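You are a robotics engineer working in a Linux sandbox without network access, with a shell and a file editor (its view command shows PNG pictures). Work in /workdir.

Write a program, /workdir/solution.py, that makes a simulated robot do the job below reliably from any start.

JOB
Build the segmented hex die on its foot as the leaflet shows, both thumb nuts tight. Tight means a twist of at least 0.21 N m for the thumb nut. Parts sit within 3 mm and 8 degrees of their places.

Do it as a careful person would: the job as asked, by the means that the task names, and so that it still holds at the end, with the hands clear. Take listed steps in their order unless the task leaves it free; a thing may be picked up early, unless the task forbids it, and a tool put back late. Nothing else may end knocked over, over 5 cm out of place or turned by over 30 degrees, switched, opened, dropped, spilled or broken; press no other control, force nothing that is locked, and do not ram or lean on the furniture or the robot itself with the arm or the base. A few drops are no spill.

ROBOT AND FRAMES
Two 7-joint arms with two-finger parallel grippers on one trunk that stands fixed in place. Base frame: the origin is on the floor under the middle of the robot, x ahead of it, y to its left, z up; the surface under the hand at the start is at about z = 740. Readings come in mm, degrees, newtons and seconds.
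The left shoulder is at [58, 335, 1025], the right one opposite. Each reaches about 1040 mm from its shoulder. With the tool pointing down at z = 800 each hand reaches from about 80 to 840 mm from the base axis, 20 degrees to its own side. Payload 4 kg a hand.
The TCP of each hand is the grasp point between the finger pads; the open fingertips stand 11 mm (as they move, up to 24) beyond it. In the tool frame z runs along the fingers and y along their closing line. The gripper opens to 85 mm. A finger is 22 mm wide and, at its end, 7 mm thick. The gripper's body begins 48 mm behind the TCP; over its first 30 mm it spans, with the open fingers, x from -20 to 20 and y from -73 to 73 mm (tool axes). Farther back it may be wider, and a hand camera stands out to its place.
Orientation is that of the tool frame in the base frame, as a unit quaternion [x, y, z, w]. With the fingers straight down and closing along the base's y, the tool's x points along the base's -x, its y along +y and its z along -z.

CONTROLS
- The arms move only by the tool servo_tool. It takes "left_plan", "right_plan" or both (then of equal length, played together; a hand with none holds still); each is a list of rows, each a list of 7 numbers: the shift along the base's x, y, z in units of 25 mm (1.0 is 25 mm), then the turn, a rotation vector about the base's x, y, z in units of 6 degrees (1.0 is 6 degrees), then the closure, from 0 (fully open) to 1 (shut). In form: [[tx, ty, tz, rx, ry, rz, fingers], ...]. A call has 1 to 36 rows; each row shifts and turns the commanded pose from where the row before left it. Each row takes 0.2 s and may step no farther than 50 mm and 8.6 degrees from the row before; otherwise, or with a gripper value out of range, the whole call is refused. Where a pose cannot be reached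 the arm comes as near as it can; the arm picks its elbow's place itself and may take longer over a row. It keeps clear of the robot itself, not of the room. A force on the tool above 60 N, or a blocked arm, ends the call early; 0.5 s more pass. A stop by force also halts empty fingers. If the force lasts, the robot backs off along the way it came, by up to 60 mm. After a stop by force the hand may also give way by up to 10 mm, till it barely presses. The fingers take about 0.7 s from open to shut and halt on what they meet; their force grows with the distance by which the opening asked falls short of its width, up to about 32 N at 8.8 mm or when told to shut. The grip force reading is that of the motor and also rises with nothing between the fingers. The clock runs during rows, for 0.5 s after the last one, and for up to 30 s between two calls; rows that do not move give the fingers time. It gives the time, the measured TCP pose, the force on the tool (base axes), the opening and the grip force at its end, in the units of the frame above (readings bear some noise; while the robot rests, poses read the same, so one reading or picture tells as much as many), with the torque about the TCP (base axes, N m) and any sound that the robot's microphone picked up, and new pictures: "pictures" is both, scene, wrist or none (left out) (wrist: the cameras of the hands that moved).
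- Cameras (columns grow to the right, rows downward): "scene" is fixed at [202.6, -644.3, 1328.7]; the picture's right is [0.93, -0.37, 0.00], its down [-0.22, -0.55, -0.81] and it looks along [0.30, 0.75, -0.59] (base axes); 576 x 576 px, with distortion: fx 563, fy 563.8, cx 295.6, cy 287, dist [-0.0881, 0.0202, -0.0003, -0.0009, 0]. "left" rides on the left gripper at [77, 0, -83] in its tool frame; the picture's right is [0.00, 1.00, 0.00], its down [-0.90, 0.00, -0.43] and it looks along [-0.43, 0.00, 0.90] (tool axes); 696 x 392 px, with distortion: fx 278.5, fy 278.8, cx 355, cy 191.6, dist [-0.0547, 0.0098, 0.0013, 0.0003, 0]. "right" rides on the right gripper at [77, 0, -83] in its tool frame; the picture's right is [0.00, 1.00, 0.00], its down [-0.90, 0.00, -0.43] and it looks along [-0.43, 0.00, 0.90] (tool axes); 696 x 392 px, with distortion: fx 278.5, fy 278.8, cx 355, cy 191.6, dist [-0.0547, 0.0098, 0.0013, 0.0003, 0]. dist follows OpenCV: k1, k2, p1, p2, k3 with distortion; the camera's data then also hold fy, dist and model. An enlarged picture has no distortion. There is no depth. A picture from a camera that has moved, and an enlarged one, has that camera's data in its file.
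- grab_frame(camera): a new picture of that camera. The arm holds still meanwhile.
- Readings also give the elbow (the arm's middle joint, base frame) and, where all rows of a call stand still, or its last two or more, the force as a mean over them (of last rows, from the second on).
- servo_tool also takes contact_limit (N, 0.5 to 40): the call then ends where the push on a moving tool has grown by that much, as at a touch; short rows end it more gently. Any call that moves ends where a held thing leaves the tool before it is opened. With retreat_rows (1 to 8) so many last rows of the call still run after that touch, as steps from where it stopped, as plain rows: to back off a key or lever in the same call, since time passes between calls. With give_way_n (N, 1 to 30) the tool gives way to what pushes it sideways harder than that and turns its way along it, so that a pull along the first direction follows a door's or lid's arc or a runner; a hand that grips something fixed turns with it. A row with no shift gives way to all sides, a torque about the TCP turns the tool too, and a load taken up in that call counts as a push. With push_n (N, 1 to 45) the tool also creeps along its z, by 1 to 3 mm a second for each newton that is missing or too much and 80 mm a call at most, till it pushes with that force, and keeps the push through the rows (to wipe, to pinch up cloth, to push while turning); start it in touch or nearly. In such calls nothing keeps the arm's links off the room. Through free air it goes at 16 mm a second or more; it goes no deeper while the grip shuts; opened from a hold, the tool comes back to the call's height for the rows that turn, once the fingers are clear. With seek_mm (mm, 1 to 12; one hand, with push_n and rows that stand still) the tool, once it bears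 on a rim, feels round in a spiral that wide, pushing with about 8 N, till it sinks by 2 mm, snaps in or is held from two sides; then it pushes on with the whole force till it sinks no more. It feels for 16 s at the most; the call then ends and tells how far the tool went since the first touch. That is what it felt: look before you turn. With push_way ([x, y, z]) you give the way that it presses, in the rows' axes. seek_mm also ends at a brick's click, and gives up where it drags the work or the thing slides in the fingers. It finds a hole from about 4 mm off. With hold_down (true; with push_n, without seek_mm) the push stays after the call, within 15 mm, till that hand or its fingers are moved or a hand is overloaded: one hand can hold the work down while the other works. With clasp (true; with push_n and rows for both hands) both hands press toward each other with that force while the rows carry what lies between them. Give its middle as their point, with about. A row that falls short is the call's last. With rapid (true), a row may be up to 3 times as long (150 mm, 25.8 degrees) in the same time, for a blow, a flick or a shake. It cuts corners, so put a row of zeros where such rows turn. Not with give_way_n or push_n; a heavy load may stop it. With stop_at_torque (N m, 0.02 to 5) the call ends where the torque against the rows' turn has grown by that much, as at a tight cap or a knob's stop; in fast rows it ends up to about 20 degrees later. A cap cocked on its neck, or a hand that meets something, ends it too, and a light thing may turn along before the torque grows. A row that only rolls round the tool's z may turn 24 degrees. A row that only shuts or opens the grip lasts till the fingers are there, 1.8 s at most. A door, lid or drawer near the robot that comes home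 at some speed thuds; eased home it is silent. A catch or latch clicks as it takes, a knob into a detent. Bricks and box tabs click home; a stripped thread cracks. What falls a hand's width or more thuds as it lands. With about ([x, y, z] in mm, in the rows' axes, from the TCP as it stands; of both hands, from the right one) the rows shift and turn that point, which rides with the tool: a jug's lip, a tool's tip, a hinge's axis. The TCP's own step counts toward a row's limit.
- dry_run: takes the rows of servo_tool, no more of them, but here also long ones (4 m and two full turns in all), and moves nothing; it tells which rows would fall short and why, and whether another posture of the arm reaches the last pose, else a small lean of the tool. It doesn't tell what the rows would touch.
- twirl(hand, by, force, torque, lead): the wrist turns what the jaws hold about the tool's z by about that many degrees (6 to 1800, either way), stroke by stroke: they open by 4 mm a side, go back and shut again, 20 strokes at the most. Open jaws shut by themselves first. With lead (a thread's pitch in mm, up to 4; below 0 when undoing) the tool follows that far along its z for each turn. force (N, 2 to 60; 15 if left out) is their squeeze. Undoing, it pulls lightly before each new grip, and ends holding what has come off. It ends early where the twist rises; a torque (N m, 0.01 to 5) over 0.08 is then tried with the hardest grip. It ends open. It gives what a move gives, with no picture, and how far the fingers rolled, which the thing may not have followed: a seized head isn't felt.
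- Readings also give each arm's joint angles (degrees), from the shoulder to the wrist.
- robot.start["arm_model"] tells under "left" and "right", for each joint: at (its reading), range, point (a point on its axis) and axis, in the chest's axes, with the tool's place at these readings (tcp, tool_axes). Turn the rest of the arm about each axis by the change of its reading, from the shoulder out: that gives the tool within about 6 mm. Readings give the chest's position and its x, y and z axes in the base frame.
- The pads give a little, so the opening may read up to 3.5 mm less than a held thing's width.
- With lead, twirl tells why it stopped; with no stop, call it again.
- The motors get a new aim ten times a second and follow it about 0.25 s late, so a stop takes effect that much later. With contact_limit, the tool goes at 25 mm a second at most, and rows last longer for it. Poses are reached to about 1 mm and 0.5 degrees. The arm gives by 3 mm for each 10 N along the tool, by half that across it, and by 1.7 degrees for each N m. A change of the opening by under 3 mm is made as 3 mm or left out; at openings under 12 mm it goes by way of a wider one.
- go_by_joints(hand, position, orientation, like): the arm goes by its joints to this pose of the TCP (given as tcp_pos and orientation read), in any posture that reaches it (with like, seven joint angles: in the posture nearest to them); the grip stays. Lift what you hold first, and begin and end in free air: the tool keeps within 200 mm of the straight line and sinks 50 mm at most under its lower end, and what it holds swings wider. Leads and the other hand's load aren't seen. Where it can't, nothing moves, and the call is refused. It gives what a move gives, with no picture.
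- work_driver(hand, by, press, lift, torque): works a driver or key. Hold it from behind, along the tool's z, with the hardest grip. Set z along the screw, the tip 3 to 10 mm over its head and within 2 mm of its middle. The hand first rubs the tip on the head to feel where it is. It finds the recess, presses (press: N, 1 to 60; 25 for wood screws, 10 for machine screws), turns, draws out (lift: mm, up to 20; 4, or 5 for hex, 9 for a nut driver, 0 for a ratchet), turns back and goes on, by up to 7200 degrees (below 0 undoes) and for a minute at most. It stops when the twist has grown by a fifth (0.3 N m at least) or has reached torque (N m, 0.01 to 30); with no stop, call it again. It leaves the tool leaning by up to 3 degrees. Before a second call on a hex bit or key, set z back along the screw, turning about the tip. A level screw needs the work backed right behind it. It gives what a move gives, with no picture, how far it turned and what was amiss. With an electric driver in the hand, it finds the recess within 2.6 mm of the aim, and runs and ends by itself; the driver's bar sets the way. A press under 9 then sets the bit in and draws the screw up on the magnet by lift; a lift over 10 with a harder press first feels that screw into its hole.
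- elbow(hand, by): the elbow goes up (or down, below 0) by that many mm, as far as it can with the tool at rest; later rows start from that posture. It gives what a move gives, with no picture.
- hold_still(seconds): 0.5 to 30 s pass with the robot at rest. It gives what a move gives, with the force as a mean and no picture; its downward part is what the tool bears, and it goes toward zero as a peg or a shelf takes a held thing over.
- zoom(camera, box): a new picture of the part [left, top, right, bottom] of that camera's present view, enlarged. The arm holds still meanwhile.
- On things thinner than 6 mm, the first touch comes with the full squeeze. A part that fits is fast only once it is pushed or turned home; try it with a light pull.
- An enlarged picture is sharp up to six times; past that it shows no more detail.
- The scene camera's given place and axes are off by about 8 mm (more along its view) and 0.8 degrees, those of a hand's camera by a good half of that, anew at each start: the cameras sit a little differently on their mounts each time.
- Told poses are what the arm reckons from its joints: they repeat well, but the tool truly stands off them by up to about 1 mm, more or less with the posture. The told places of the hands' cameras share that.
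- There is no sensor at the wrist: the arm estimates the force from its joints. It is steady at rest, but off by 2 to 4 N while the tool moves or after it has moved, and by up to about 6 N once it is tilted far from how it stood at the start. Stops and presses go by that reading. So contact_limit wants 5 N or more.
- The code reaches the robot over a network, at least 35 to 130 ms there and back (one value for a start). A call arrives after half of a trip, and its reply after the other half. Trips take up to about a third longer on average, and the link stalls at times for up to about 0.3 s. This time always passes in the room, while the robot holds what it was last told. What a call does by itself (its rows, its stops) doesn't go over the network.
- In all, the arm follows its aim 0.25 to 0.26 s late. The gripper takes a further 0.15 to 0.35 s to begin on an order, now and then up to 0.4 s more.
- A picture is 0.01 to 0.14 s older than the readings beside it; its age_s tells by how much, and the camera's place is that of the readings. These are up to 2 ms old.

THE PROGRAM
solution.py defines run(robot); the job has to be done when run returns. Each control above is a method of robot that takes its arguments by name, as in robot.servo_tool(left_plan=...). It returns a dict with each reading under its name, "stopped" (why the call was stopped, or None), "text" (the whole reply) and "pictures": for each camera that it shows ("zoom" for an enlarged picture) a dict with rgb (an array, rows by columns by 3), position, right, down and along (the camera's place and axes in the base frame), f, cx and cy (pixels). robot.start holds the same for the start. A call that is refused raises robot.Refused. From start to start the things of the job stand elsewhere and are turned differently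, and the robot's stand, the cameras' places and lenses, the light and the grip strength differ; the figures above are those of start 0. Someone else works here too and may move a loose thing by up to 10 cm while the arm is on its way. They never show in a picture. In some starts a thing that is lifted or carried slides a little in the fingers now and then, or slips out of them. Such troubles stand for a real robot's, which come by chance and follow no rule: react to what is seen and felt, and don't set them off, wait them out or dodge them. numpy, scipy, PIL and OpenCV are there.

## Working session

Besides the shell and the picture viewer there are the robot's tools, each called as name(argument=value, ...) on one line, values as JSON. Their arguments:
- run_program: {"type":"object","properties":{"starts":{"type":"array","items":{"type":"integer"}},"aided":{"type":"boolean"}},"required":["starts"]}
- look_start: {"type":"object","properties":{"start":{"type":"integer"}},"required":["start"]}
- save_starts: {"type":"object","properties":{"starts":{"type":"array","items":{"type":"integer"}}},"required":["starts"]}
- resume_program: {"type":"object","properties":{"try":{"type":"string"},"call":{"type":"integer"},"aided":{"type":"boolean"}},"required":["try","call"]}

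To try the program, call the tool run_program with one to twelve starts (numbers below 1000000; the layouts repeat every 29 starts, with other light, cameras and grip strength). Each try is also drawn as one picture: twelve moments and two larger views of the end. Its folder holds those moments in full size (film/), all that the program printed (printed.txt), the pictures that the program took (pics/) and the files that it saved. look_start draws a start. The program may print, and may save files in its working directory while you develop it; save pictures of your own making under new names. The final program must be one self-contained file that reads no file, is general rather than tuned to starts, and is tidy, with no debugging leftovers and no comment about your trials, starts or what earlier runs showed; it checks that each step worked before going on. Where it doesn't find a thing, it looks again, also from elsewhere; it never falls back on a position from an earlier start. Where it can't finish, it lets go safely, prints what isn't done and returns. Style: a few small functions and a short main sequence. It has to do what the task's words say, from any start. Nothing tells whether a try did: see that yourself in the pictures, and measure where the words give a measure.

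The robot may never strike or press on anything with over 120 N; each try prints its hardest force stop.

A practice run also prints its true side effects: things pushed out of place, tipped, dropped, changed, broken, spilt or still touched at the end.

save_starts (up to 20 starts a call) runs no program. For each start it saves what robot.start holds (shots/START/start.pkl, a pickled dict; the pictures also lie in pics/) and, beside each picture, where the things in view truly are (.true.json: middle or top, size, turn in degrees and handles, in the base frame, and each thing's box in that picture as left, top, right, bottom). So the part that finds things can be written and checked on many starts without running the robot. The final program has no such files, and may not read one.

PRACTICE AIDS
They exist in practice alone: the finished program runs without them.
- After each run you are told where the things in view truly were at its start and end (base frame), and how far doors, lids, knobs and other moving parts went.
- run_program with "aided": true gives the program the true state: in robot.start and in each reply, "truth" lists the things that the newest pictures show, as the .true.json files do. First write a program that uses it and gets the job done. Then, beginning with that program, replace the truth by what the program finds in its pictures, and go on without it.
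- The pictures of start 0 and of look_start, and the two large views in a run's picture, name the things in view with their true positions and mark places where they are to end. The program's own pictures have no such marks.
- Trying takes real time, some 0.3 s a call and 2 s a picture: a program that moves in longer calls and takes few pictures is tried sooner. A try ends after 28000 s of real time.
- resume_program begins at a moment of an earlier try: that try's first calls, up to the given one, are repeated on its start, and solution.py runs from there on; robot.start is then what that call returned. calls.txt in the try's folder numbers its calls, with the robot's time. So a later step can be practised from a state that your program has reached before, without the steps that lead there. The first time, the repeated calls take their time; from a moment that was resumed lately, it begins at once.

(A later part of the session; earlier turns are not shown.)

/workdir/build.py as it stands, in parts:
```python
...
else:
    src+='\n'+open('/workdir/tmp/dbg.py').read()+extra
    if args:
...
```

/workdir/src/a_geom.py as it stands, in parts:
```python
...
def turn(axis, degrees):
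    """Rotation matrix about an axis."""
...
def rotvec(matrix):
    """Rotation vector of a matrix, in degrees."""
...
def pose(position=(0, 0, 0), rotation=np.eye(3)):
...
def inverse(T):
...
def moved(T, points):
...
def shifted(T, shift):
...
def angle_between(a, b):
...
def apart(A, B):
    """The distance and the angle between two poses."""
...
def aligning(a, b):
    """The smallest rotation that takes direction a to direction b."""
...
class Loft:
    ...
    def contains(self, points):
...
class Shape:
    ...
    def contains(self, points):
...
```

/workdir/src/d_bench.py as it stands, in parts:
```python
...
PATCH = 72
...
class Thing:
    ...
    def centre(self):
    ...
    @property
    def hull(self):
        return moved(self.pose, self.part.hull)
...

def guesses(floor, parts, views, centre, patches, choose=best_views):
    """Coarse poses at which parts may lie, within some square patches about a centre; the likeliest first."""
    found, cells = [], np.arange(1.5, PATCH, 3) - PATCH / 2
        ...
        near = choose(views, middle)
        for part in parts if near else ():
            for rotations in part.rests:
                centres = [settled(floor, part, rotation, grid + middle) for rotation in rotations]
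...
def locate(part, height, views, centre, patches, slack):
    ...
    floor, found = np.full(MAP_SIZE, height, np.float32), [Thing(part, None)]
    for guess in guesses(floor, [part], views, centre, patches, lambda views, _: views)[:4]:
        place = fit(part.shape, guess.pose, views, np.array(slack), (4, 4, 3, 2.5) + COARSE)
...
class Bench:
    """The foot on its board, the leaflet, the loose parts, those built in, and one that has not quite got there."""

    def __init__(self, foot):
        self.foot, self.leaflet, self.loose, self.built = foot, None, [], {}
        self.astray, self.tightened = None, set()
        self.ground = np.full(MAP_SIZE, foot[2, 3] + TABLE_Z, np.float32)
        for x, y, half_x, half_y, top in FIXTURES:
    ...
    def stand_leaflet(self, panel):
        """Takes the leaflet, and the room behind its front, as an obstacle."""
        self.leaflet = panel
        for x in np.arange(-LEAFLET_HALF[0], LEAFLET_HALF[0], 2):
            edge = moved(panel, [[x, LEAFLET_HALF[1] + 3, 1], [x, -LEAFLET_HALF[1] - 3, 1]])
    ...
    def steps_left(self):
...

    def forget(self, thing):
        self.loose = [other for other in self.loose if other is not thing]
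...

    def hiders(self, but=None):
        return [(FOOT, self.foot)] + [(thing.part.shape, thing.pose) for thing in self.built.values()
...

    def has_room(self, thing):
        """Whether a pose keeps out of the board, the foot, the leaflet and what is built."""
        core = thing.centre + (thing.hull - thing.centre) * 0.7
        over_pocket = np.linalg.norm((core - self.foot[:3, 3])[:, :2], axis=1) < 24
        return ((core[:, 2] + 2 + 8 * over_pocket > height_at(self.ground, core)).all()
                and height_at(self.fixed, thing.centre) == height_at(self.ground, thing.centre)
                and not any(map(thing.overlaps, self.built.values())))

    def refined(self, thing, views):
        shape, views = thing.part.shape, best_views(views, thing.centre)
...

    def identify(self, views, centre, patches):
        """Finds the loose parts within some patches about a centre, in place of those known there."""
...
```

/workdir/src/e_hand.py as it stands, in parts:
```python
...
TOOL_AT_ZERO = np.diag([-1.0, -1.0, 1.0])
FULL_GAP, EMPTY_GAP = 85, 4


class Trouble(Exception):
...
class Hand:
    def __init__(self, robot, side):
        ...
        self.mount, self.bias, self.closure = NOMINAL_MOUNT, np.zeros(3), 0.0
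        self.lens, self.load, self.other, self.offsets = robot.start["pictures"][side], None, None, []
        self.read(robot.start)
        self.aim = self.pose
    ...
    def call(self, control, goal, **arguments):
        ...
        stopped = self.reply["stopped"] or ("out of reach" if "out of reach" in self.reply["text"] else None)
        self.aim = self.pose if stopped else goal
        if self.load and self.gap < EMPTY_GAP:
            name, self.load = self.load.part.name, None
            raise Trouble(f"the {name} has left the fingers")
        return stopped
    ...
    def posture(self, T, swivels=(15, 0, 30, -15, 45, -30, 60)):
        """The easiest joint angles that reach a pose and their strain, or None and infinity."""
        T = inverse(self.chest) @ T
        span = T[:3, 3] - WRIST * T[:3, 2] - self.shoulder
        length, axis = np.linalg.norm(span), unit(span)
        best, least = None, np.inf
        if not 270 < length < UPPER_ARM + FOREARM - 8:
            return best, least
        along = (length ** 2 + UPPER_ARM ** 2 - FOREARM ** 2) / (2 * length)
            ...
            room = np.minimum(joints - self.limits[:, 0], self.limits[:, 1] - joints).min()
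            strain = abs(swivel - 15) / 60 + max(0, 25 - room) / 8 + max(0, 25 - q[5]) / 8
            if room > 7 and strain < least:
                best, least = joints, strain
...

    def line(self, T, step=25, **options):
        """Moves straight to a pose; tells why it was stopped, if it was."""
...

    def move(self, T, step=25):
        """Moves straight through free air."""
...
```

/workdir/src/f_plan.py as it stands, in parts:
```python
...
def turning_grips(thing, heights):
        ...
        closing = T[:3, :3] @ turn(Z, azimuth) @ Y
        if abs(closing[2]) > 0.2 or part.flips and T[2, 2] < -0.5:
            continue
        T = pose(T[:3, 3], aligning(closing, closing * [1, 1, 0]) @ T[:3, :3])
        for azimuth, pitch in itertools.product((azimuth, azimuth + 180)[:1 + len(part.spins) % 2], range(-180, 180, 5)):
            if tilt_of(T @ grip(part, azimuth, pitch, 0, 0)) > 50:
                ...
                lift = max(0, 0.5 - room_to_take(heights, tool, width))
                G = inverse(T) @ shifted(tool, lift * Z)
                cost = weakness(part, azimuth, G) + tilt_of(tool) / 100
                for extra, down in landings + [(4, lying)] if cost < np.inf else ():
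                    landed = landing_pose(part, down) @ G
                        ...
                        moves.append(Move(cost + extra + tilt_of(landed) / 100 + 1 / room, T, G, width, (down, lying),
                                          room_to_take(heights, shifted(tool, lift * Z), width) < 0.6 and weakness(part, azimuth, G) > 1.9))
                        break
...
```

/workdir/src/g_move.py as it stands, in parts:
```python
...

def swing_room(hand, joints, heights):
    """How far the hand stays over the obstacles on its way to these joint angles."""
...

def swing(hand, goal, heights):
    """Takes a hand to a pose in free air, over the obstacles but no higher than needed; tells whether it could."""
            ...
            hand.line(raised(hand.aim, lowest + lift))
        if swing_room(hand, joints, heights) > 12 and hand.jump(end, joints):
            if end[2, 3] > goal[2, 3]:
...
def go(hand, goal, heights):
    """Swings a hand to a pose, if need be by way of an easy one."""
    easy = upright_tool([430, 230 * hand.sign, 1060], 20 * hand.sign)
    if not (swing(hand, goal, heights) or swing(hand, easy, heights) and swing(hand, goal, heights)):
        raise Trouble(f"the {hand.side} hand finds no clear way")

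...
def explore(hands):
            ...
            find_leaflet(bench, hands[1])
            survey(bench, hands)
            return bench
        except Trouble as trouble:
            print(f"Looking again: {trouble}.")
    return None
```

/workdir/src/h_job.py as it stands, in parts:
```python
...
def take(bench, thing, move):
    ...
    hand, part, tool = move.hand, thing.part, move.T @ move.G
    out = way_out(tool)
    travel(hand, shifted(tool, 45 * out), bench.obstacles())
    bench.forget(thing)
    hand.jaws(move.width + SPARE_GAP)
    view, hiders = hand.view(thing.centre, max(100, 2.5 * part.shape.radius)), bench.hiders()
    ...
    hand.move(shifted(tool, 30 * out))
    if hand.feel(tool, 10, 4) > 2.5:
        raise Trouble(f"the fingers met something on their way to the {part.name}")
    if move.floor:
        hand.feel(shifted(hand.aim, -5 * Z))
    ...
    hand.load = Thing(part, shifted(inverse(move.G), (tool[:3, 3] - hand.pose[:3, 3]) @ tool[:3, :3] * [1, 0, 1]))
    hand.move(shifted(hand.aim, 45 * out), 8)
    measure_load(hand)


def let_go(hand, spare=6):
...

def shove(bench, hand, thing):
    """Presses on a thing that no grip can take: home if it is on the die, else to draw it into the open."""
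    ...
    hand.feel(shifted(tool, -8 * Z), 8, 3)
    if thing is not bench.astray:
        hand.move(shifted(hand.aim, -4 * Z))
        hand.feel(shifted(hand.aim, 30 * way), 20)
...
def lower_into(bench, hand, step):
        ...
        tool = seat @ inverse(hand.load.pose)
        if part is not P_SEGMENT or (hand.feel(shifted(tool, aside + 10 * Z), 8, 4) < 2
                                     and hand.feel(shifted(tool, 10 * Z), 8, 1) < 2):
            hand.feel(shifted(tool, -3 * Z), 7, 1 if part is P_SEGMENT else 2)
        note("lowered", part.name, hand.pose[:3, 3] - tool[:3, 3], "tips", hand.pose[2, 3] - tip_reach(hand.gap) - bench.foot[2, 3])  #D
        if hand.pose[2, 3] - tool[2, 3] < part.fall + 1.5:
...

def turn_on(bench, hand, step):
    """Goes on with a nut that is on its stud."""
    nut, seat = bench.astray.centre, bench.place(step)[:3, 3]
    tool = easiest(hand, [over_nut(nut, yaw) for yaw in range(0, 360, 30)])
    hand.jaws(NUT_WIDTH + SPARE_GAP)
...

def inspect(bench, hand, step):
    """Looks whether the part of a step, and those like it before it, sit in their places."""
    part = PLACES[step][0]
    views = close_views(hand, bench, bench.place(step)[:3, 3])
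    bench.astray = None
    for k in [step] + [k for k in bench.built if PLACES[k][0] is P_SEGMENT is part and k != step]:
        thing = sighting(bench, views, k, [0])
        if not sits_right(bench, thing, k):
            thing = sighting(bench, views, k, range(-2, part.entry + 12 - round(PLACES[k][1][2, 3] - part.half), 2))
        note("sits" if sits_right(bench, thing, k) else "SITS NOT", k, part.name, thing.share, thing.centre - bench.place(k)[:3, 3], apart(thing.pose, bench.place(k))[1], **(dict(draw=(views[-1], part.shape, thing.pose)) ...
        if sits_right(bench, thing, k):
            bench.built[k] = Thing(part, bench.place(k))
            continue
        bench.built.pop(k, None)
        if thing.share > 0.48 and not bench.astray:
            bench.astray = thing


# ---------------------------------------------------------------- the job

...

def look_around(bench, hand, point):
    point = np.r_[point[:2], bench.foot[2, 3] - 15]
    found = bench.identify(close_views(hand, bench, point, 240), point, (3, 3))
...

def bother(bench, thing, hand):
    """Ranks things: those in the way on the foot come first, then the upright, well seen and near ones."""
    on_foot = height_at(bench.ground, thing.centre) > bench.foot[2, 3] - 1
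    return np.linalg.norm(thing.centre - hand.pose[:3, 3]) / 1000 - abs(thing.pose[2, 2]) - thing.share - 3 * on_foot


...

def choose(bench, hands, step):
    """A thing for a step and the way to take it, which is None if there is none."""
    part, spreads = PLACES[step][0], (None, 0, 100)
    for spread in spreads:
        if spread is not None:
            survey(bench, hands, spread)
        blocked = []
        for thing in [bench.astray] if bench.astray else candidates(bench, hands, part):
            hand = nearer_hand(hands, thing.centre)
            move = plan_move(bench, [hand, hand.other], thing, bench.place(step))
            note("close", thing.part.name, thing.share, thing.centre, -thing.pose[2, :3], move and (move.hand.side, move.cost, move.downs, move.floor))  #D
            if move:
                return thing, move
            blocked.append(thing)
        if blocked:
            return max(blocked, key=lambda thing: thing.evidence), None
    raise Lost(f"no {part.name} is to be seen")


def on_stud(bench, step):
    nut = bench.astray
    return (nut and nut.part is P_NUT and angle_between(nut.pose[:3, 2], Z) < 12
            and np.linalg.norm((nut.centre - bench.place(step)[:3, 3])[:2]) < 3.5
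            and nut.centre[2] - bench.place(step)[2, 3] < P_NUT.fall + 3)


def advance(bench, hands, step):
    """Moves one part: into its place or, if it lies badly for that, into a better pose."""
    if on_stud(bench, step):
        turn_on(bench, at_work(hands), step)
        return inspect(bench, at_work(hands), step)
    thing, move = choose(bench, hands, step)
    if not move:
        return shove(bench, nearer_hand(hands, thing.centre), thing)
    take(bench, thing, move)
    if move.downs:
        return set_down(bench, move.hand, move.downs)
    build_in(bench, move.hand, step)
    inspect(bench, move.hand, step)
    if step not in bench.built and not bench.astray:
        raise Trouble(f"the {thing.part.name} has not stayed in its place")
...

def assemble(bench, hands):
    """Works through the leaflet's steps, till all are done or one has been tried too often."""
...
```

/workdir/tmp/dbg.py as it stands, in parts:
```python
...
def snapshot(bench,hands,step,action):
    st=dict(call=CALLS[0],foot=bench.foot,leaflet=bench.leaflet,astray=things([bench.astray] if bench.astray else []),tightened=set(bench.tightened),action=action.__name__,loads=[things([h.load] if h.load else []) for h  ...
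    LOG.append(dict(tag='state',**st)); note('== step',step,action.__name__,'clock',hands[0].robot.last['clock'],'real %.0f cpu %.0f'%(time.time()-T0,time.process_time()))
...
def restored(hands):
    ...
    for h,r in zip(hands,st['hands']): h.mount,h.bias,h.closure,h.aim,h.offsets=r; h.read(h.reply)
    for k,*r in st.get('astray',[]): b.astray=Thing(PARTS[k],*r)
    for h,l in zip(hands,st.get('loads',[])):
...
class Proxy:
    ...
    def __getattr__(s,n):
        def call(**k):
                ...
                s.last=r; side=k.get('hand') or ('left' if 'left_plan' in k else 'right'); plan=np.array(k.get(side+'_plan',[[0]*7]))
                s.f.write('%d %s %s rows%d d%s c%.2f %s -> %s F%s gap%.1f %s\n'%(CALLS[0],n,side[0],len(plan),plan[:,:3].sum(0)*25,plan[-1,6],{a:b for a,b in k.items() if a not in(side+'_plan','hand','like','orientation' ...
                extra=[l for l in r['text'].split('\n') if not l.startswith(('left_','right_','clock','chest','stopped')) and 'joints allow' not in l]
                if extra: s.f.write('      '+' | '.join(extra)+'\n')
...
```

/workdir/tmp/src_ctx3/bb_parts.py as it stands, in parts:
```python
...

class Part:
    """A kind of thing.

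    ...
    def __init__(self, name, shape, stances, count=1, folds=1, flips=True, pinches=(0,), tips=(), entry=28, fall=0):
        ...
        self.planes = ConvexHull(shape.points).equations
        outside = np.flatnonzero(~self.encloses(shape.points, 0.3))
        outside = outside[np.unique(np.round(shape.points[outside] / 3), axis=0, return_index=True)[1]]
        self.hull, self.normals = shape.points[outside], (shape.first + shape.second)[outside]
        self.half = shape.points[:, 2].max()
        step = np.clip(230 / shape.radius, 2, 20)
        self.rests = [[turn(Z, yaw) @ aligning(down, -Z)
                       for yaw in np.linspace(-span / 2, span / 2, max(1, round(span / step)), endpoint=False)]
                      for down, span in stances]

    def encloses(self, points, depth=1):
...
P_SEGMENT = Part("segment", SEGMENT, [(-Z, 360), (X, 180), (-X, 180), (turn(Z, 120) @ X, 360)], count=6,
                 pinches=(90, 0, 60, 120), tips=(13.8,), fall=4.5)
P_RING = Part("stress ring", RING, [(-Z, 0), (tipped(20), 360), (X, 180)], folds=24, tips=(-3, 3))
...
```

```bash
cd /workdir && cat > tmp/moved.py <<'EOF'
import sys; exec(open('/workdir/tmp/lib.py').read())
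for d in sorted(glob.glob(f'/workdir/runs/{sys.argv[1]}_start*')):
    run=d.split('/')[-1]; st=int(run.split('start')[1])%29
    f=glob.glob(f'/workdir/shots/{st}/pics/*.true.json')
    if not f: continue
    truth=[t for p in f for t in (lambda j:j if isinstance(j,list) else j.get('things',j))(json.load(open(p)))]
    B=state(run,[e for e in load(run) if e['tag']=='state'][0]['call'])
    print(run,len(B.loose),[(t.part.name[-4:],np.round(t.centre).astype(int).tolist(),round(t.share,2),round(match(t,truth)[1])) for t in B.loose if match(t,truth)[1]>5])
EOF
python tmp/moved.py 019; python -V; cat tmp/ed.py; cat tmp/x6.py | head -30; cat tmp/x3.py | head -20
```

```text
019_start0 13 [(' nut', [689, 41, 751], np.float64(0.43), 66)]
019_start1 12 []
019_start13 12 []
019_start2 11 []
019_start4 13 [('sher', [455, 60, 781], np.float64(0.44), 273)]
019_start5 12 []
019_start6 13 [('sher', [455, 60, 774], np.float64(0.42), 315)]
019_start8 12 [(' nut', [356, 219, 749], np.float64(0.46), 6), (' nut', [634, -111, 750], np.float64(0.42), 392)]
Python 3.13.15
def sub(p,a,b):
    p='/workdir/src/'+p; s=open(p).read(); assert s.count(a)>=1,(p,a); open(p,'w').write(s.replace(a,b))
def between(p,a,b,new):
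    p='/workdir/src/'+p; s=open(p).read(); i=s.index(a); j=s.index(b,i) if b else len(s); open(p,'w').write(s[:i]+new+s[j:])
def tq(hand): return hand.reply[hand.side+'_torque'][2]
def F(hand): return np.array(hand.reply[hand.side+'_contact_force'])
def ORDER(bench,hands,step):
    hand=hands[1]; hand.aim=hand.pose; OPEN=hand.closure=1-35/85
    seat=bench.foot@PLACES[10][1]
    def theta(tag):
        r=hand.robot.grab_frame(camera='left')
        note(tag,[t['yaw'] for t in r.get('truth') or [] if t['name']=='thumb nut' and np.linalg.norm(t['centre']-seat[:3,3])<20],'tq',tq(hand),'F',F(hand),'gap',hand.gap,'j7',hand.joints[6],hand.pose[:3,3]-seat[:3,3],'%.0f'%(time.time()-T0))
    def rows(deg,step,c):
        n=int(np.ceil(abs(deg)/step)); return [[0,0,0,0,0,-deg/n/6,c]]*n
    def go(plan,**k):
        hand.closure=plan[-1][6]
        s=hand.call('servo_tool',hand.aim@pose(rotation=turn(Z,-6*sum(r[5] for r in plan))),left_plan=plan,**k)
    def centre():
        yaw = np.degrees(np.arctan2(-hand.aim[1, 0], -hand.aim[0, 0]))
        hand.move(upright_tool([*seat[:2, 3], seat[2, 3] - 2.5 + tip_reach(27.4)], yaw))
    S=[[0]*6+[1]]; O=[[0]*6+[OPEN]]
    centre(); theta('start')
    for k in range(2): go(S+rows(140,4,1)); theta('slow 140')
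    go(O+rows(-280,24,OPEN))
    for k in range(2): go(S+rows(280,24,1)+O+rows(-280,24,OPEN)); theta('fast 280')
    go(S+rows(280,8,1)); theta('mid 280'); go(O)
    for k in range(7): go(S+rows(-40,8,1)); theta('loosen 40')
    go(O); raise Done
def tq(hand): return hand.reply[hand.side+'_torque'][2]
def fz(hand): return hand.reply[hand.side+'_contact_force'][2]
def ORDER(bench,hands,step):
    if 10 in bench.built: raise Done
    hand=hands[1]; nut=min(bench.likely(P_NUT),key=lambda t:-t.centre[1])
    at=nut.centre.copy(); at[2]=760
    tool=easiest(hand,[upright_tool(at+(4+tip_reach(27.4))*Z,y) for y in range(0,360,30)])
    travel(hand,shifted(tool,30*Z),bench.obstacles())
    for L in (12,18,24,30,38):
        hand.jaws(36); hand.move(tool); hand.jaws(0); z=hand.pose[2,3]; f=fz(hand)
        s=hand.line(shifted(tool,-(0.3*L+4)*Z),0.6,contact_limit=L)
        note('push',L,'dz',hand.pose[2,3]-z,'F',f,fz(hand),hand.reply['left_finger_force'],(s or '')[:50])
    hand.jaws(36); hand.move(shifted(tool,50*Z))
    return 10
def screw_down(hand, seat):
    height = (hand.pose @ hand.load.pose)[2, 3]
    hand.load = None
    OPEN=1-35/85
    def rows(deg,step,c,dz=0):
        n=int(np.ceil(abs(deg)/step)); return [[0,0,dz/n/25,0,0,-deg/n/6,c]]*n
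```

```bash
cd /workdir && cp -r src tmp/src_ctx5
cat > tmp/e1.py <<'EOF'
exec(open('/workdir/tmp/ed.py').read())
# ---- parts
sub('bb_parts.py','''        outside = np.flatnonzero(~self.encloses(shape.points, 0.3))
        outside = outside[np.unique(np.round(shape.points[outside] / 3), axis=0, return_index=True)[1]]
        self.hull, self.normals = shape.points[outside], (shape.first + shape.second)[outside]
        self.half = shape.points[:, 2].max()
        step = np.clip(230 / shape.radius, 2, 20)
        self.rests = [[turn(Z, yaw) @ aligning(down, -Z)
                       for yaw in np.linspace(-span / 2, span / 2, max(1, round(span / step)), endpoint=False)]
                      for down, span in stances]
''','''        thinned = np.unique(np.round(shape.points / 3), axis=0, return_index=True)[1]
        self.skin, self.normals = shape.points[thinned], (shape.first + shape.second)[thinned]
        spread = np.random.default_rng(0).uniform(self.skin.min(0), self.skin.max(0), (600, 3))
        self.core, self.half = spread[shape.contains(spread)], shape.points[:, 2].max()
        self.rests = [[turn(Z, yaw) @ aligning(down, -Z) for yaw in angles(span, 230 / shape.radius)]
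                      for down, span in stances]

    @functools.cached_property
    def tumbles(self):
        """Turns that cover all the ways it may have fallen, in groups by how far its axis leans."""
        step = np.clip(230 / self.shape.radius, 7, 15)
        rolls = angles(360 / len(self.spins), max(7, 230 / np.abs(self.skin[:, :2]).max()))
        return [[turn(Z, heading) @ turn(Y, lean) @ turn(Z, roll)
                 for heading in angles(360, step / np.sin(np.radians(lean))) for roll in rolls]
                for lean in np.arange(step / 2, 90 if self.flips else 180, step)]
''')
sub('bb_parts.py','''class Part:
''','''def angles(span, step):
    return np.linspace(-span / 2, span / 2, max(1, round(span / step)), endpoint=False)


class Part:
''')
sub('bb_parts.py','tips=(13.8,), fall=4.5','tips=(7.5,), fall=11')
for f in ('d_bench.py','e_hand.py','f_plan.py','h_job.py'):
    p='/workdir/src/'+f; s=open(p).read(); open(p,'w').write(s.replace('.hull','.skin').replace('def hull(','def skin('))
sub('h_job.py','hull','skin')
# ---- bench
sub('d_bench.py','''def guesses(floor, parts, views, centre, patches, choose=best_views):
    """Coarse poses at which parts may lie, within some square patches about a centre; the likeliest first."""''',
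'''def guesses(floor, rests, views, centre, patches, choose=best_views):
    """Coarse poses at which parts may lie, within some square patches about a centre; the likeliest first.

    `rests` holds, for each part, groups of turns to try.
    """''')
sub('d_bench.py','''        for part in parts if near else ():
            for rotations in part.rests:''','''        for part in rests if near else ():
            for rotations in rests[part]:''')
sub('d_bench.py','guesses(floor, [part], views','guesses(floor, {part: part.rests}, views')
sub('d_bench.py','''the loose parts, those built in, and one that has not quite got there."""''','''the loose parts and those built in."""''')
sub('d_bench.py','''        self.foot, self.leaflet, self.loose, self.built = foot, None, [], {}
        self.astray, self.tightened = None, set()
''','''        self.foot, self.loose, self.built, self.tightened = foot, [], {}, set()
        self.leaflet = None  #D
''')
sub('d_bench.py','''        self.leaflet = panel
''','''        self.leaflet = panel  #D
''')
between('d_bench.py','    def forget(self','    def hiders(','''    def misses(self, part):
        return len(self.likely(part)) < self.wanted(part)

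    def forget(self, thing):
        """Drops what was taken to lie loose where this thing is."""
        self.loose = [other for other in self.loose if not thing.overlaps(other)]

    def obstacles(self, but=None):
        heights = self.fixed.copy()
        for thing in itertools.chain(self.built.values(), *map(self.likely, PARTS)):
            if thing is not but:
                paint(heights, thing.skin)
        return heights

''')
between('d_bench.py','    def has_room(','    def refined(','''    def has_room(self, thing):
        """Whether a pose keeps out of the board, the leaflet, the foot and what is built."""
        inner, core = thing.centre + (thing.skin - thing.centre) * 0.7, moved(thing.pose, thing.part.core)
        over_pocket = np.linalg.norm((inner - self.foot[:3, 3])[:, :2], axis=1) < 24
        return ((inner[:, 2] + 2 + 8 * over_pocket > height_at(self.ground, inner)).all()
                and height_at(self.fixed, thing.centre) < self.foot[2, 3] + 100
                and sum(shape.contains(moved(inverse(T), core)).mean() for shape, T in self.hiders()) < 0.15)

''')
between('d_bench.py','    def identify(',None,'''    def identify(self, views, centre, patches, fallen=None):
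        """Finds the loose parts within some patches about a centre, in place of those known there.

        They are sought in their usual rests; a kind that has `fallen` is sought in all poses.
        """
        floor = self.obstacles_on_foot() if fallen else self.ground
        rests = {fallen: fallen.tumbles} if fallen else {part: part.rests for part in PARTS if self.wanted(part)}
        trials = [guess for guess in guesses(-widened(-floor, 2), rests, views, centre, patches)
                  if guess.evidence > 0.4 * guess.part.shape.radius and self.has_room(guess)]

        def within(thing, margin):
            return (np.abs(thing.centre - centre)[:2] < np.array(patches) * PATCH / 2 + margin).all()

        trials += [thing for thing in self.loose if within(thing, 25)]
        found = []
        for thing in sorted((self.refined(trial, views) for trial in trials), key=lambda trial: -trial.evidence):
            if thing.share > 0.42 and self.has_room(thing) and not any(map(thing.overlaps, found)):
                found.append(thing)
        self.loose = found + [thing for thing in self.loose
                              if not within(thing, 0) and not any(map(thing.overlaps, found))]
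        return found
''')
sub('d_bench.py','''        floor = self.obstacles_on_foot() if fallen else self.ground
''','''        floor = (self.fixed if fallen else self.ground).copy()
        for thing in self.built.values():
            paint(floor, thing.skin)
''')
EOF
python tmp/e1.py && cat > tmp/t12.py <<'EOF'
exec(open('tmp/lib.py').read())
run='019_start8'; B=state(run,224); V=all_views(run,lambda c:c in(218,220,222,224))
print(B.built.keys(),[(len(p.skin),len(p.core),sum(map(len,p.tumbles))) for p in PARTS])
for views,pa in(([V[222],V[224]],(3,3)),([V[218],V[220]],(2,2))):
    t=time.process_time(); c=B.foot[:3,3]-15*Z
    floor=B.fixed.copy()
    for th in B.built.values(): paint(floor,th.skin)
    g=guesses(-widened(-floor,2),{P_SEGMENT:P_SEGMENT.tumbles},views,c,pa); print(len(g),time.process_time()-t)
    g=[x for x in g if x.evidence>0.4*x.part.shape.radius and B.has_room(x)]; print(len(g),time.process_time()-t)
    r=[(B.refined(x,views),k,x) for k,x in enumerate(g[:150])]; print(time.process_time()-t)
    r.sort(key=lambda a:-a[0].evidence)
    for th,k,x in r[:10]: print(k,'%.0f'%x.evidence,'ev %.0f share %.2f'%(th.evidence,th.share),th.centre-B.foot[:3,3],'%.0f'%tilt(th.pose),B.has_room(th))
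mont([draw(v,[(SEGMENT,r[0][0].pose)]) for v in V.values()],'tmp/a.png')
EOF
python tmp/t12.py
```

```text
dict_keys([0, 1, 2, 3]) [(143, 439, 3097), (692, 146, 844), (174, 455, 1110), (424, 345, 418), (680, 534, 11102), (268, 302, 188)]
39 13.25827743
20 13.27165302
13.837682125
0 14 ev 73 share 0.65 [ 1.7  16.42 17.28] 23 True
1 13 ev 72 share 0.65 [ 1.75 16.42 17.44] 23 True
2 13 ev 42 share 0.47 [  88.76 -101.5    -4.39] 19 True
3 12 ev 39 share 0.46 [  88.84 -102.09   -5.  ] 21 True
4 12 ev 33 share 0.44 [-0.65 14.48 16.88] 11 True
13 9 ev 32 share 0.42 [  88.92 -102.76   -5.48] 24 True
9 10 ev 26 share 0.38 [ 88.25 -97.49  -6.  ] 0 True
18 8 ev 25 share 0.37 [ 88.51 -98.73  -2.44] 9 True
5 11 ev 7 share 0.29 [-7.79 11.41 43.06] 48 True
19 8 ev 6 share 0.28 [  92.39 -105.78  -11.44] 45 True
40 5.467902936
20 5.479445815
6.139991353000001
2 13 ev 84 share 0.72 [ 1.89 16.68 17.16] 23 True
1 14 ev 80 share 0.70 [ 1.85 16.78 17.18] 23 True
4 10 ev 45 share 0.49 [ 0.51 17.04 16.99] 22 True
0 15 ev 13 share 0.33 [-2.43 14.09 16.68] 11 True
15 9 ev 3 share 0.27 [ 0.97 16.91 17.54] 19 True
9 9 ev -3 share 0.23 [ 2.2  25.36 22.15] 46 True
8 9 ev -6 share 0.21 [11.38 -2.29 46.96] 32 True
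7 10 ev -7 share 0.21 [ 0.87  4.4  39.45] 27 True
6 10 ev -7 share 0.21 [-8.94 13.86 47.39] 33 True
3 10 ev -8 share 0.21 [-8.13 12.24 42.69] 54 True
```

```bash
cd /workdir && cat > tmp/e2.py <<'EOF'
exec(open('/workdir/tmp/ed.py').read())
# ---- hand
sub('e_hand.py','''        self.lens, self.load, self.other, self.offsets = robot.start["pictures"][side], None, None, []
''','''        self.lens, self.load, self.other = robot.start["pictures"][side], None, None
        self.offsets, self.shunned = [], []
''')
sub('e_hand.py','''        self.aim = self.pose if stopped else goal
''','''        self.aim = self.pose if stopped else goal
        if stopped == "out of reach":
            self.shunned.append(goal)
''')
sub('e_hand.py','''        """The easiest joint angles that reach a pose and their strain, or None and infinity."""
        T = inverse(self.chest) @ T
''','''        """The easiest joint angles that reach a pose and their strain, or None and infinity.

        The arm keeps away from the other shoulder, and poses near those that have failed count as strained.
        """
        failures = sum((np.abs(T - pose)[:3] < [0.3, 0.3, 0.3, 40]).all() for pose in self.shunned)
        T = inverse(self.chest) @ T
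'''.replace('T - pose','T - failed').replace('for pose in','for failed in'))
sub('e_hand.py','''            strain = abs(swivel - 15) / 60 + max(0, 25 - room) / 8 + max(0, 25 - q[5]) / 8
            if room > 7 and strain < least:''','''            strain = abs(swivel - 15) / 60 + max(0, 25 - room) / 8 + max(0, 25 - q[5]) / 8 + 4 * failures
            limbs = self.shoulder + [elbow, (elbow + span) / 2, span, span + WRIST / 2 * T[:3, 2]]
            spacing = np.linalg.norm((limbs - self.other.shoulder)[:, :2], axis=1).min()
            if room > 7 and spacing > 220 and strain < least:''')
between('e_hand.py','    def line(','    def move(','''    def line(self, T, step=25, via=(), **options):
        """Moves straight to a pose, or by way of some others; tells why it was stopped, if it was."""
        rows = []
        for start, end in itertools.pairwise([self.aim, *via, T]):
            shift, rotation = end[:3, 3] - start[:3, 3], rotvec(end[:3, :3] @ start[:3, :3].T)
            count = int(np.ceil(max(np.linalg.norm(shift) / step, np.linalg.norm(rotation) / 7, 0.1)))
            rows += [[*map(float, shift / count / 25), *map(float, rotation / count / 6), self.closure]] * count
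        for first in range(0, len(rows), MOST_ROWS):
            stopped = self.call("servo_tool", T, **{self.side + "_plan": rows[first:first + MOST_ROWS]}, **options)
            if stopped:
                return stopped
        return None

''')
sub('e_hand.py','FULL_GAP, EMPTY_GAP = 85, 4\n','FULL_GAP, EMPTY_GAP = 85, 4\nMOST_ROWS = 36\n')
# ---- moving
between('g_move.py','def swing_room(','def swing(','''def joint_path(hand, joints):
    """The poses that the tool passes on its way to these joint angles."""
    count = int(np.abs(joints - hand.joints).max() / 2) + 3
    return [hand.chain(between)[0] for between in np.linspace(hand.joints, joints, count)]


def glide(hand, goal, heights):
    """Carries a load to a pose, everywhere as low as the things under its way allow; tells whether it could."""
    joints = hand.posture(goal)[0]
    if joints is None:
        return False
    path = [hand.aim, *joint_path(hand, joints)[1:-1], goal]
    heights, points, index = widened(heights, 10), hand.outline(), np.arange(len(path))
    needs = np.array([T[2, 3] + 12 - clearance(heights, T, points) for T in path])
    needs = np.maximum(needs, min(hand.aim[2, 3], goal[2, 3]))
    needs[[0, -1]] = np.maximum(needs[[0, -1]], [hand.aim[2, 3], goal[2, 3]])
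    levels = (needs - 12 * np.maximum(np.abs(index - index[:, None]) - 2, 0)).max(1)
    path = [shifted(T, (level - T[2, 3]) * Z) for T, level in zip(path, levels)]
    via = path[:1]
    for T, after in itertools.pairwise(path[1:]):
        if (np.array(apart(via[-1], after)) > [35, 7]).any():
            via.append(T)
    return not hand.line(goal, 35, via + path[-1:])


''')
sub('g_move.py','''        if swing_room(hand, joints, heights) > 12 and hand.jump(end, joints):''','''        points = hand.outline()
        if all(clearance(heights, T, points) > 12 for T in joint_path(hand, joints)) and hand.jump(end, joints):''')
sub('g_move.py','''    if not (swing(hand, goal, heights) or swing(hand, easy, heights) and swing(hand, goal, heights)):
        raise Trouble(f"the {hand.side} hand finds no clear way")''','''    if hand.load and glide(hand, goal, heights) or swing(hand, goal, heights):
        return
    if not ((swing(hand, easy, heights) or glide(hand, easy, heights)) and swing(hand, goal, heights)):
        hand.shunned.append(goal)
        raise Trouble(f"the {hand.side} hand finds no clear way")''')
sub('g_move.py','''"""Swings a hand to a pose, if need be by way of an easy one."""''','''"""Takes a hand to a pose, if need be by way of an easy one."""''')
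sub('g_move.py','''            survey(bench, hands)
            return bench''','''            survey(bench, hands)
            if any(map(bench.misses, PARTS)):
                survey(bench, hands, 30)
            return bench''')
# ---- grips
sub('f_plan.py','''        if abs(closing[2]) > 0.2 or part.flips and T[2, 2] < -0.5:
            continue
        T = pose(T[:3, 3], aligning(closing, closing * [1, 1, 0]) @ T[:3, :3])
''','''        if abs(closing[2]) > 0.65 or part.flips and T[2, 2] < -0.5:
            continue
        slanted = abs(closing[2]) > 0.2
        if not slanted:
            T = pose(T[:3, 3], aligning(closing, closing * [1, 1, 0]) @ T[:3, :3])
''')
sub('f_plan.py','''                G = inverse(T) @ shifted(tool, lift * Z)
                cost = weakness(part, azimuth, G) + tilt_of(tool) / 100
''','''                G = inverse(T) @ shifted(tool, lift * way_out(tool) / way_out(tool)[2])
                cost = weakness(part, azimuth, G) + tilt_of(tool) / 100 + 10 * slanted * abs(closing[2])
''')
sub('f_plan.py','room_to_take(heights, shifted(tool, lift * Z), width) < 0.6','room_to_take(heights, T @ G, width) < 0.6')
# ---- job
sub('h_job.py','''    out = way_out(tool)
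    travel(hand, shifted(tool, 45 * out), bench.obstacles())
''','''    out = way_out(tool)
    hand.shunned.append(tool)
    travel(hand, shifted(tool, 45 * out), bench.obstacles())
'''.replace('    hand.shunned.append(tool)\n',''))
sub('h_job.py','''    if hand.feel(tool, 10, 4) > 2.5:
        raise Trouble(f"the fingers met something on their way to the {part.name}")
    if move.floor:''','''    hand.shunned.append(tool)
    if hand.feel(tool, 10, 4) > 2.5:
        raise Trouble(f"the fingers met something on their way to the {part.name}")
    if move.floor:''')
sub('h_job.py','''    hand.move(shifted(hand.aim, 45 * out), 8)
    measure_load(hand)
''','''    hand.move(shifted(hand.aim, 45 * out), 8)
    hand.shunned.pop()
    measure_load(hand)
''')
sub('h_job.py','''    if thing is not bench.astray:
''','''    if not any(over_place(bench, thing, step) for step in bench.steps_left()):
''')
sub('h_job.py','''def shove(bench''','''def over_place(bench, thing, step):
    """Whether a thing stands over the place of a step, about as it should."""
    part, place = PLACES[step][0], bench.place(step)
    return (thing.part is part and np.linalg.norm((thing.centre - place[:3, 3])[:2]) < 3.5
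            and min(angle_between(T[:3, 2], Z) if part.round else apart(T, place)[1]
                    for T in part.alike(thing.pose)) < 12)


def shove(bench''')
sub('h_job.py','''        if part is not P_SEGMENT or (hand.feel(shifted(tool, aside + 10 * Z), 8, 4) < 2
                                     and hand.feel(shifted(tool, 10 * Z), 8, 1) < 2):
            hand.feel(shifted(tool, -3 * Z), 7, 1 if part is P_SEGMENT else 2)
''','''        halfway = shifted(tool, (part.fall + 3) * Z)
        if part is not P_SEGMENT or hand.feel(shifted(halfway, aside), 8, 4) < 2 and hand.feel(halfway, 8, 1) < 2:
            hand.feel(shifted(tool, -3 * Z), 7, 2)
''')
sub('h_job.py','''def turn_on(bench, hand, step):
    """Goes on with a nut that is on its stud."""
    nut, seat = bench.astray.centre, bench.place(step)[:3, 3]
''','''def turn_on(bench, hand, step, nut):
    """Goes on with a nut that is on its stud, its middle at a point."""
    seat = bench.place(step)[:3, 3]
''')
between('h_job.py','def inspect(','# ---------------------------------------------------------------- the job','''def inspect(bench, hand, step):
    """Looks whether the part of a step sits in its place; a segment may have come to any of the six."""
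    part = PLACES[step][0]
    views = close_views(hand, bench, bench.place(step)[:3, 3])
    for k in [step] + [k for k, (other, _) in enumerate(PLACES) if other is part is P_SEGMENT and k != step]:
        thing = sighting(bench, views, k, [0])
        if not sits_right(bench, thing, k) and (k == step or k in bench.built):
            thing = sighting(bench, views, k, range(-2, part.entry + 12 - round(PLACES[k][1][2, 3] - part.half), 2))
        note("sits" if sits_right(bench, thing, k) else "SITS NOT", k, part.name, thing.share, thing.centre - bench.place(k)[:3, 3], apart(thing.pose, bench.place(k))[1], **(dict(draw=(views[-1], part.shape, thing.pose)) if k == step else {}))  #D
        bench.built.pop(k, None)
        if sits_right(bench, thing, k):
            bench.forget(thing)
            bench.built[k] = Thing(part, bench.place(k))
        elif thing.share > 0.48 and bench.has_room(thing):
            bench.forget(thing)
            bench.loose.append(thing)


''')
between('h_job.py','def look_around(','def bother(','''def look_around(bench, hand, point, part):
    """Looks afresh at the things about a point, and for a part that may have fallen there."""
    point = np.r_[point[:2], bench.foot[2, 3] - 15]
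    views = close_views(hand, bench, point, 240)
    found = bench.identify(views, point, (3, 3))
    if bench.misses(part) or np.linalg.norm(point - bench.foot[:3, 3]) < 40:
        found = bench.identify(views, point, (3, 3), part)
    note("around", point, [(t.part.name[-3:], t.share, np.round(t.centre).astype(int), round(angle_between(t.pose[:3, 2], Z))) for t in found])  #D


''')
sub('h_job.py','look_around(bench, hand, point)\n        yield','look_around(bench, hand, point, part)\n        yield')
between('h_job.py','def choose(','def assemble(','''def choose(bench, hands, step):
    """A thing for a step and the way to take it, which is None if there is none."""
    part = PLACES[step][0]
    for spread in (None, 0, 100):
        if spread is not None:
            survey(bench, hands, spread)
            if bench.misses(part):
                look_around(bench, at_work(hands), bench.foot[:3, 3], part)
        blocked = []
        for thing in candidates(bench, hands, part):
            hand = nearer_hand(hands, thing.centre)
            move = plan_move(bench, [hand, hand.other], thing, bench.place(step))
            note("close", thing.part.name, thing.share, thing.centre, -thing.pose[2, :3], move and (move.hand.side, move.cost, move.downs, move.floor))  #D
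            if move or on_foot(bench, thing):
                return thing, move
            blocked.append(thing)
        if blocked:
            return max(blocked, key=lambda thing: thing.evidence), None
    raise Lost(f"no {part.name} is to be seen")


def nut_on_stud(bench, step):
    highest = bench.place(step)[2, 3] + P_NUT.fall + 3
    return next((nut for nut in bench.likely(P_NUT) if over_place(bench, nut, step) and nut.centre[2] < highest), None)


def advance(bench, hands, step):
    """Moves one part: into its place or, if it lies badly for that, into a better pose."""
    nut = nut_on_stud(bench, step)
    if nut:
        turn_on(bench, at_work(hands), step, nut.centre)
        return inspect(bench, at_work(hands), step)
    thing, move = choose(bench, hands, step)
    if nut_on_stud(bench, step):
        return None
    if not move:
        return shove(bench, nearer_hand(hands, thing.centre), thing)
    take(bench, thing, move)
    if move.downs:
        return set_down(bench, move.hand, move.downs)
    build_in(bench, move.hand, step)
    inspect(bench, move.hand, step)
    if step not in bench.built and not nut_on_stud(bench, step):
        raise Trouble(f"the {thing.part.name} does not sit in its place")


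def recover(bench, hands, step):
    """Empties the hands and looks afresh at the place where the trouble was, and at the die if that is near."""
    hand, part, die = at_work(hands), PLACES[step][0], bench.foot[:3, 3]
    point = moved(hand.pose, 25 * Z)
    distance = np.linalg.norm((point - die)[:2])
    if hand.load:
        measure_load(hand)
        set_down(bench, hand, [-Z, Z] if hand.load.part.flips else [-Z])
    elif point[2] < die[2] + STUD_TOP + 5:
        let_go(hand)
    if distance < 150:
        count = len(bench.built)
        inspect(bench, hand, step)
        if len(bench.built) > count or nut_on_stud(bench, step):
            return
        look_around(bench, hand, die, part)
    if distance > 60:
        look_around(bench, hand, point, part)


''')
sub('h_job.py','''def bother(bench, thing, hand):''','''def on_foot(bench, thing):
    return height_at(bench.ground, thing.centre) > bench.foot[2, 3] - 1


def bother(bench, thing, hand):''')
sub('h_job.py','''    on_foot = height_at(bench.ground, thing.centre) > bench.foot[2, 3] - 1
    return np.linalg.norm(thing.centre - hand.pose[:3, 3]) / 1000 - abs(thing.pose[2, 2]) - thing.share - 3 * on_foot
''','''    distance = np.linalg.norm(thing.centre - hand.pose[:3, 3])
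    return distance / 1000 - abs(thing.pose[2, 2]) - thing.share - 3 * on_foot(bench, thing)
''')
p='/workdir/tmp/dbg.py'; s=open(p).read()
s=s.replace("astray=things([bench.astray] if bench.astray else []),","").replace("for k,*r in st.get('astray',[]): b.astray=Thing(PARTS[k],*r)","for k,*r in st.get('astray',[]): b.loose.append(Thing(PARTS[k],*r))")
s=s.replace("F%s gap%.1f %s\\n'","F%s gap%.1f j%s %s\\n'").replace("r[side+'_finger_gap'],r['stopped'] or '')","r[side+'_finger_gap'],np.round(r[side+'_joint angles']).astype(int),r['stopped'] or '')")
open(p,'w').write(s)
EOF
python tmp/e2.py && python build.py final && python tmp/lint.py | grep -v "unused local"; grep -n astray src/*.py; cat tmp/t9.py
```

```text
1721 lines
unused globals ['SEGMENT_RADIUS', 'run']
unused attrs {'rings'}
long lines [165, 298, 982, 996, 1163, 1251, 1406]
exec(open('tmp/lib.py').read())
MO=pickle.load(open('tmp/mounts.pkl','rb')); ims=[]
class Rb: pass
for st in map(int,sys.argv[1:]):
    L=load(f'007_start{st}'); truth=L[-1]['things']; F=MO[st,'right'][1]; t0=time.time(); B=Bench(F)
    rb=Rb(); rb.start=pickle.load(open(f'shots/{st}/start.pkl','rb')); H=[Hand(rb,'right'),Hand(rb,'left')]
    if not os.path.exists(f'tmp/bench{st}.pkl'):
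        V=[mkview(e,MO[st,e['side']][0]) for e in L if e['tag']=='over' or e['tag']=='sur' and e['vantage']==1]
        f=locate(P_LEAFLET,745,V,F[:3,3]+[270,0,100],(2,5),np.array([10,10,2,1,1,5.])); B.stand_leaflet(f.pose)
        V=[mkview(e,MO[st,e['side']][0]) for e in L if e['tag']=='sur']
        fo=B.identify(V,F[:3,3]-[0,0,20],(6,11))
        C=[e for e in L if e['tag']=='close']
        for a,b in zip(C[::2],C[1::2]):
            B.identify([mkview(e,MO[st,e['side']][0]) for e in (a,b)],np.array(a['thing']['centre']),(1,1))
        pickle.dump((f.pose,[(PARTS.index(t.part),t.pose,t.evidence,t.share) for t in B.loose]),open(f'tmp/bench{st}.pkl','wb'))
    lp,ls=pickle.load(open(f'tmp/bench{st}.pkl','rb')); B.stand_leaflet(lp); B.loose=[Thing(PARTS[k],*r) for k,*r in ls]
    print(st,len(B.loose),['%s %.2f %s'%(t.part.name,t.share,t.centre) for t in B.loose if match(t,truth)[1]>3])
    for part in PARTS:
        for t in B.likely(part):
            t0=time.time(); place=F@[p for q,p in PLACES if q is part][0]; m=plan_move(B,H,t,place)
            if m is None: print('   NO PLAN',part.name,t.centre,t.pose[2,:3])
            elif m.downs or m.cost>2.5 or tilt(t.pose)>5:
                tool=m.T@m.G; s='   %s %s down%s %s cost %.1f tilt %.0f w %.1f'%(part.name,t.centre-F[:3,3],-t.pose[2,:3],m.hand.side,m.cost,tilt_of(tool),m.width)
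                if m.downs:
                    la=plan_landing(B,widened(B.obstacles(t),2),m.hand,part,m.G,m.width,m.downs[0],m.joints)
                    s+=' -> down %s land %s axis %s tip %s'%(m.downs[0],la[:3,3]-F[:3,3],la[:3,2],moved(m.G,[0,0,tip_reach(m.width)]))
                print(s,'%.1fs'%(time.time()-t0))
```

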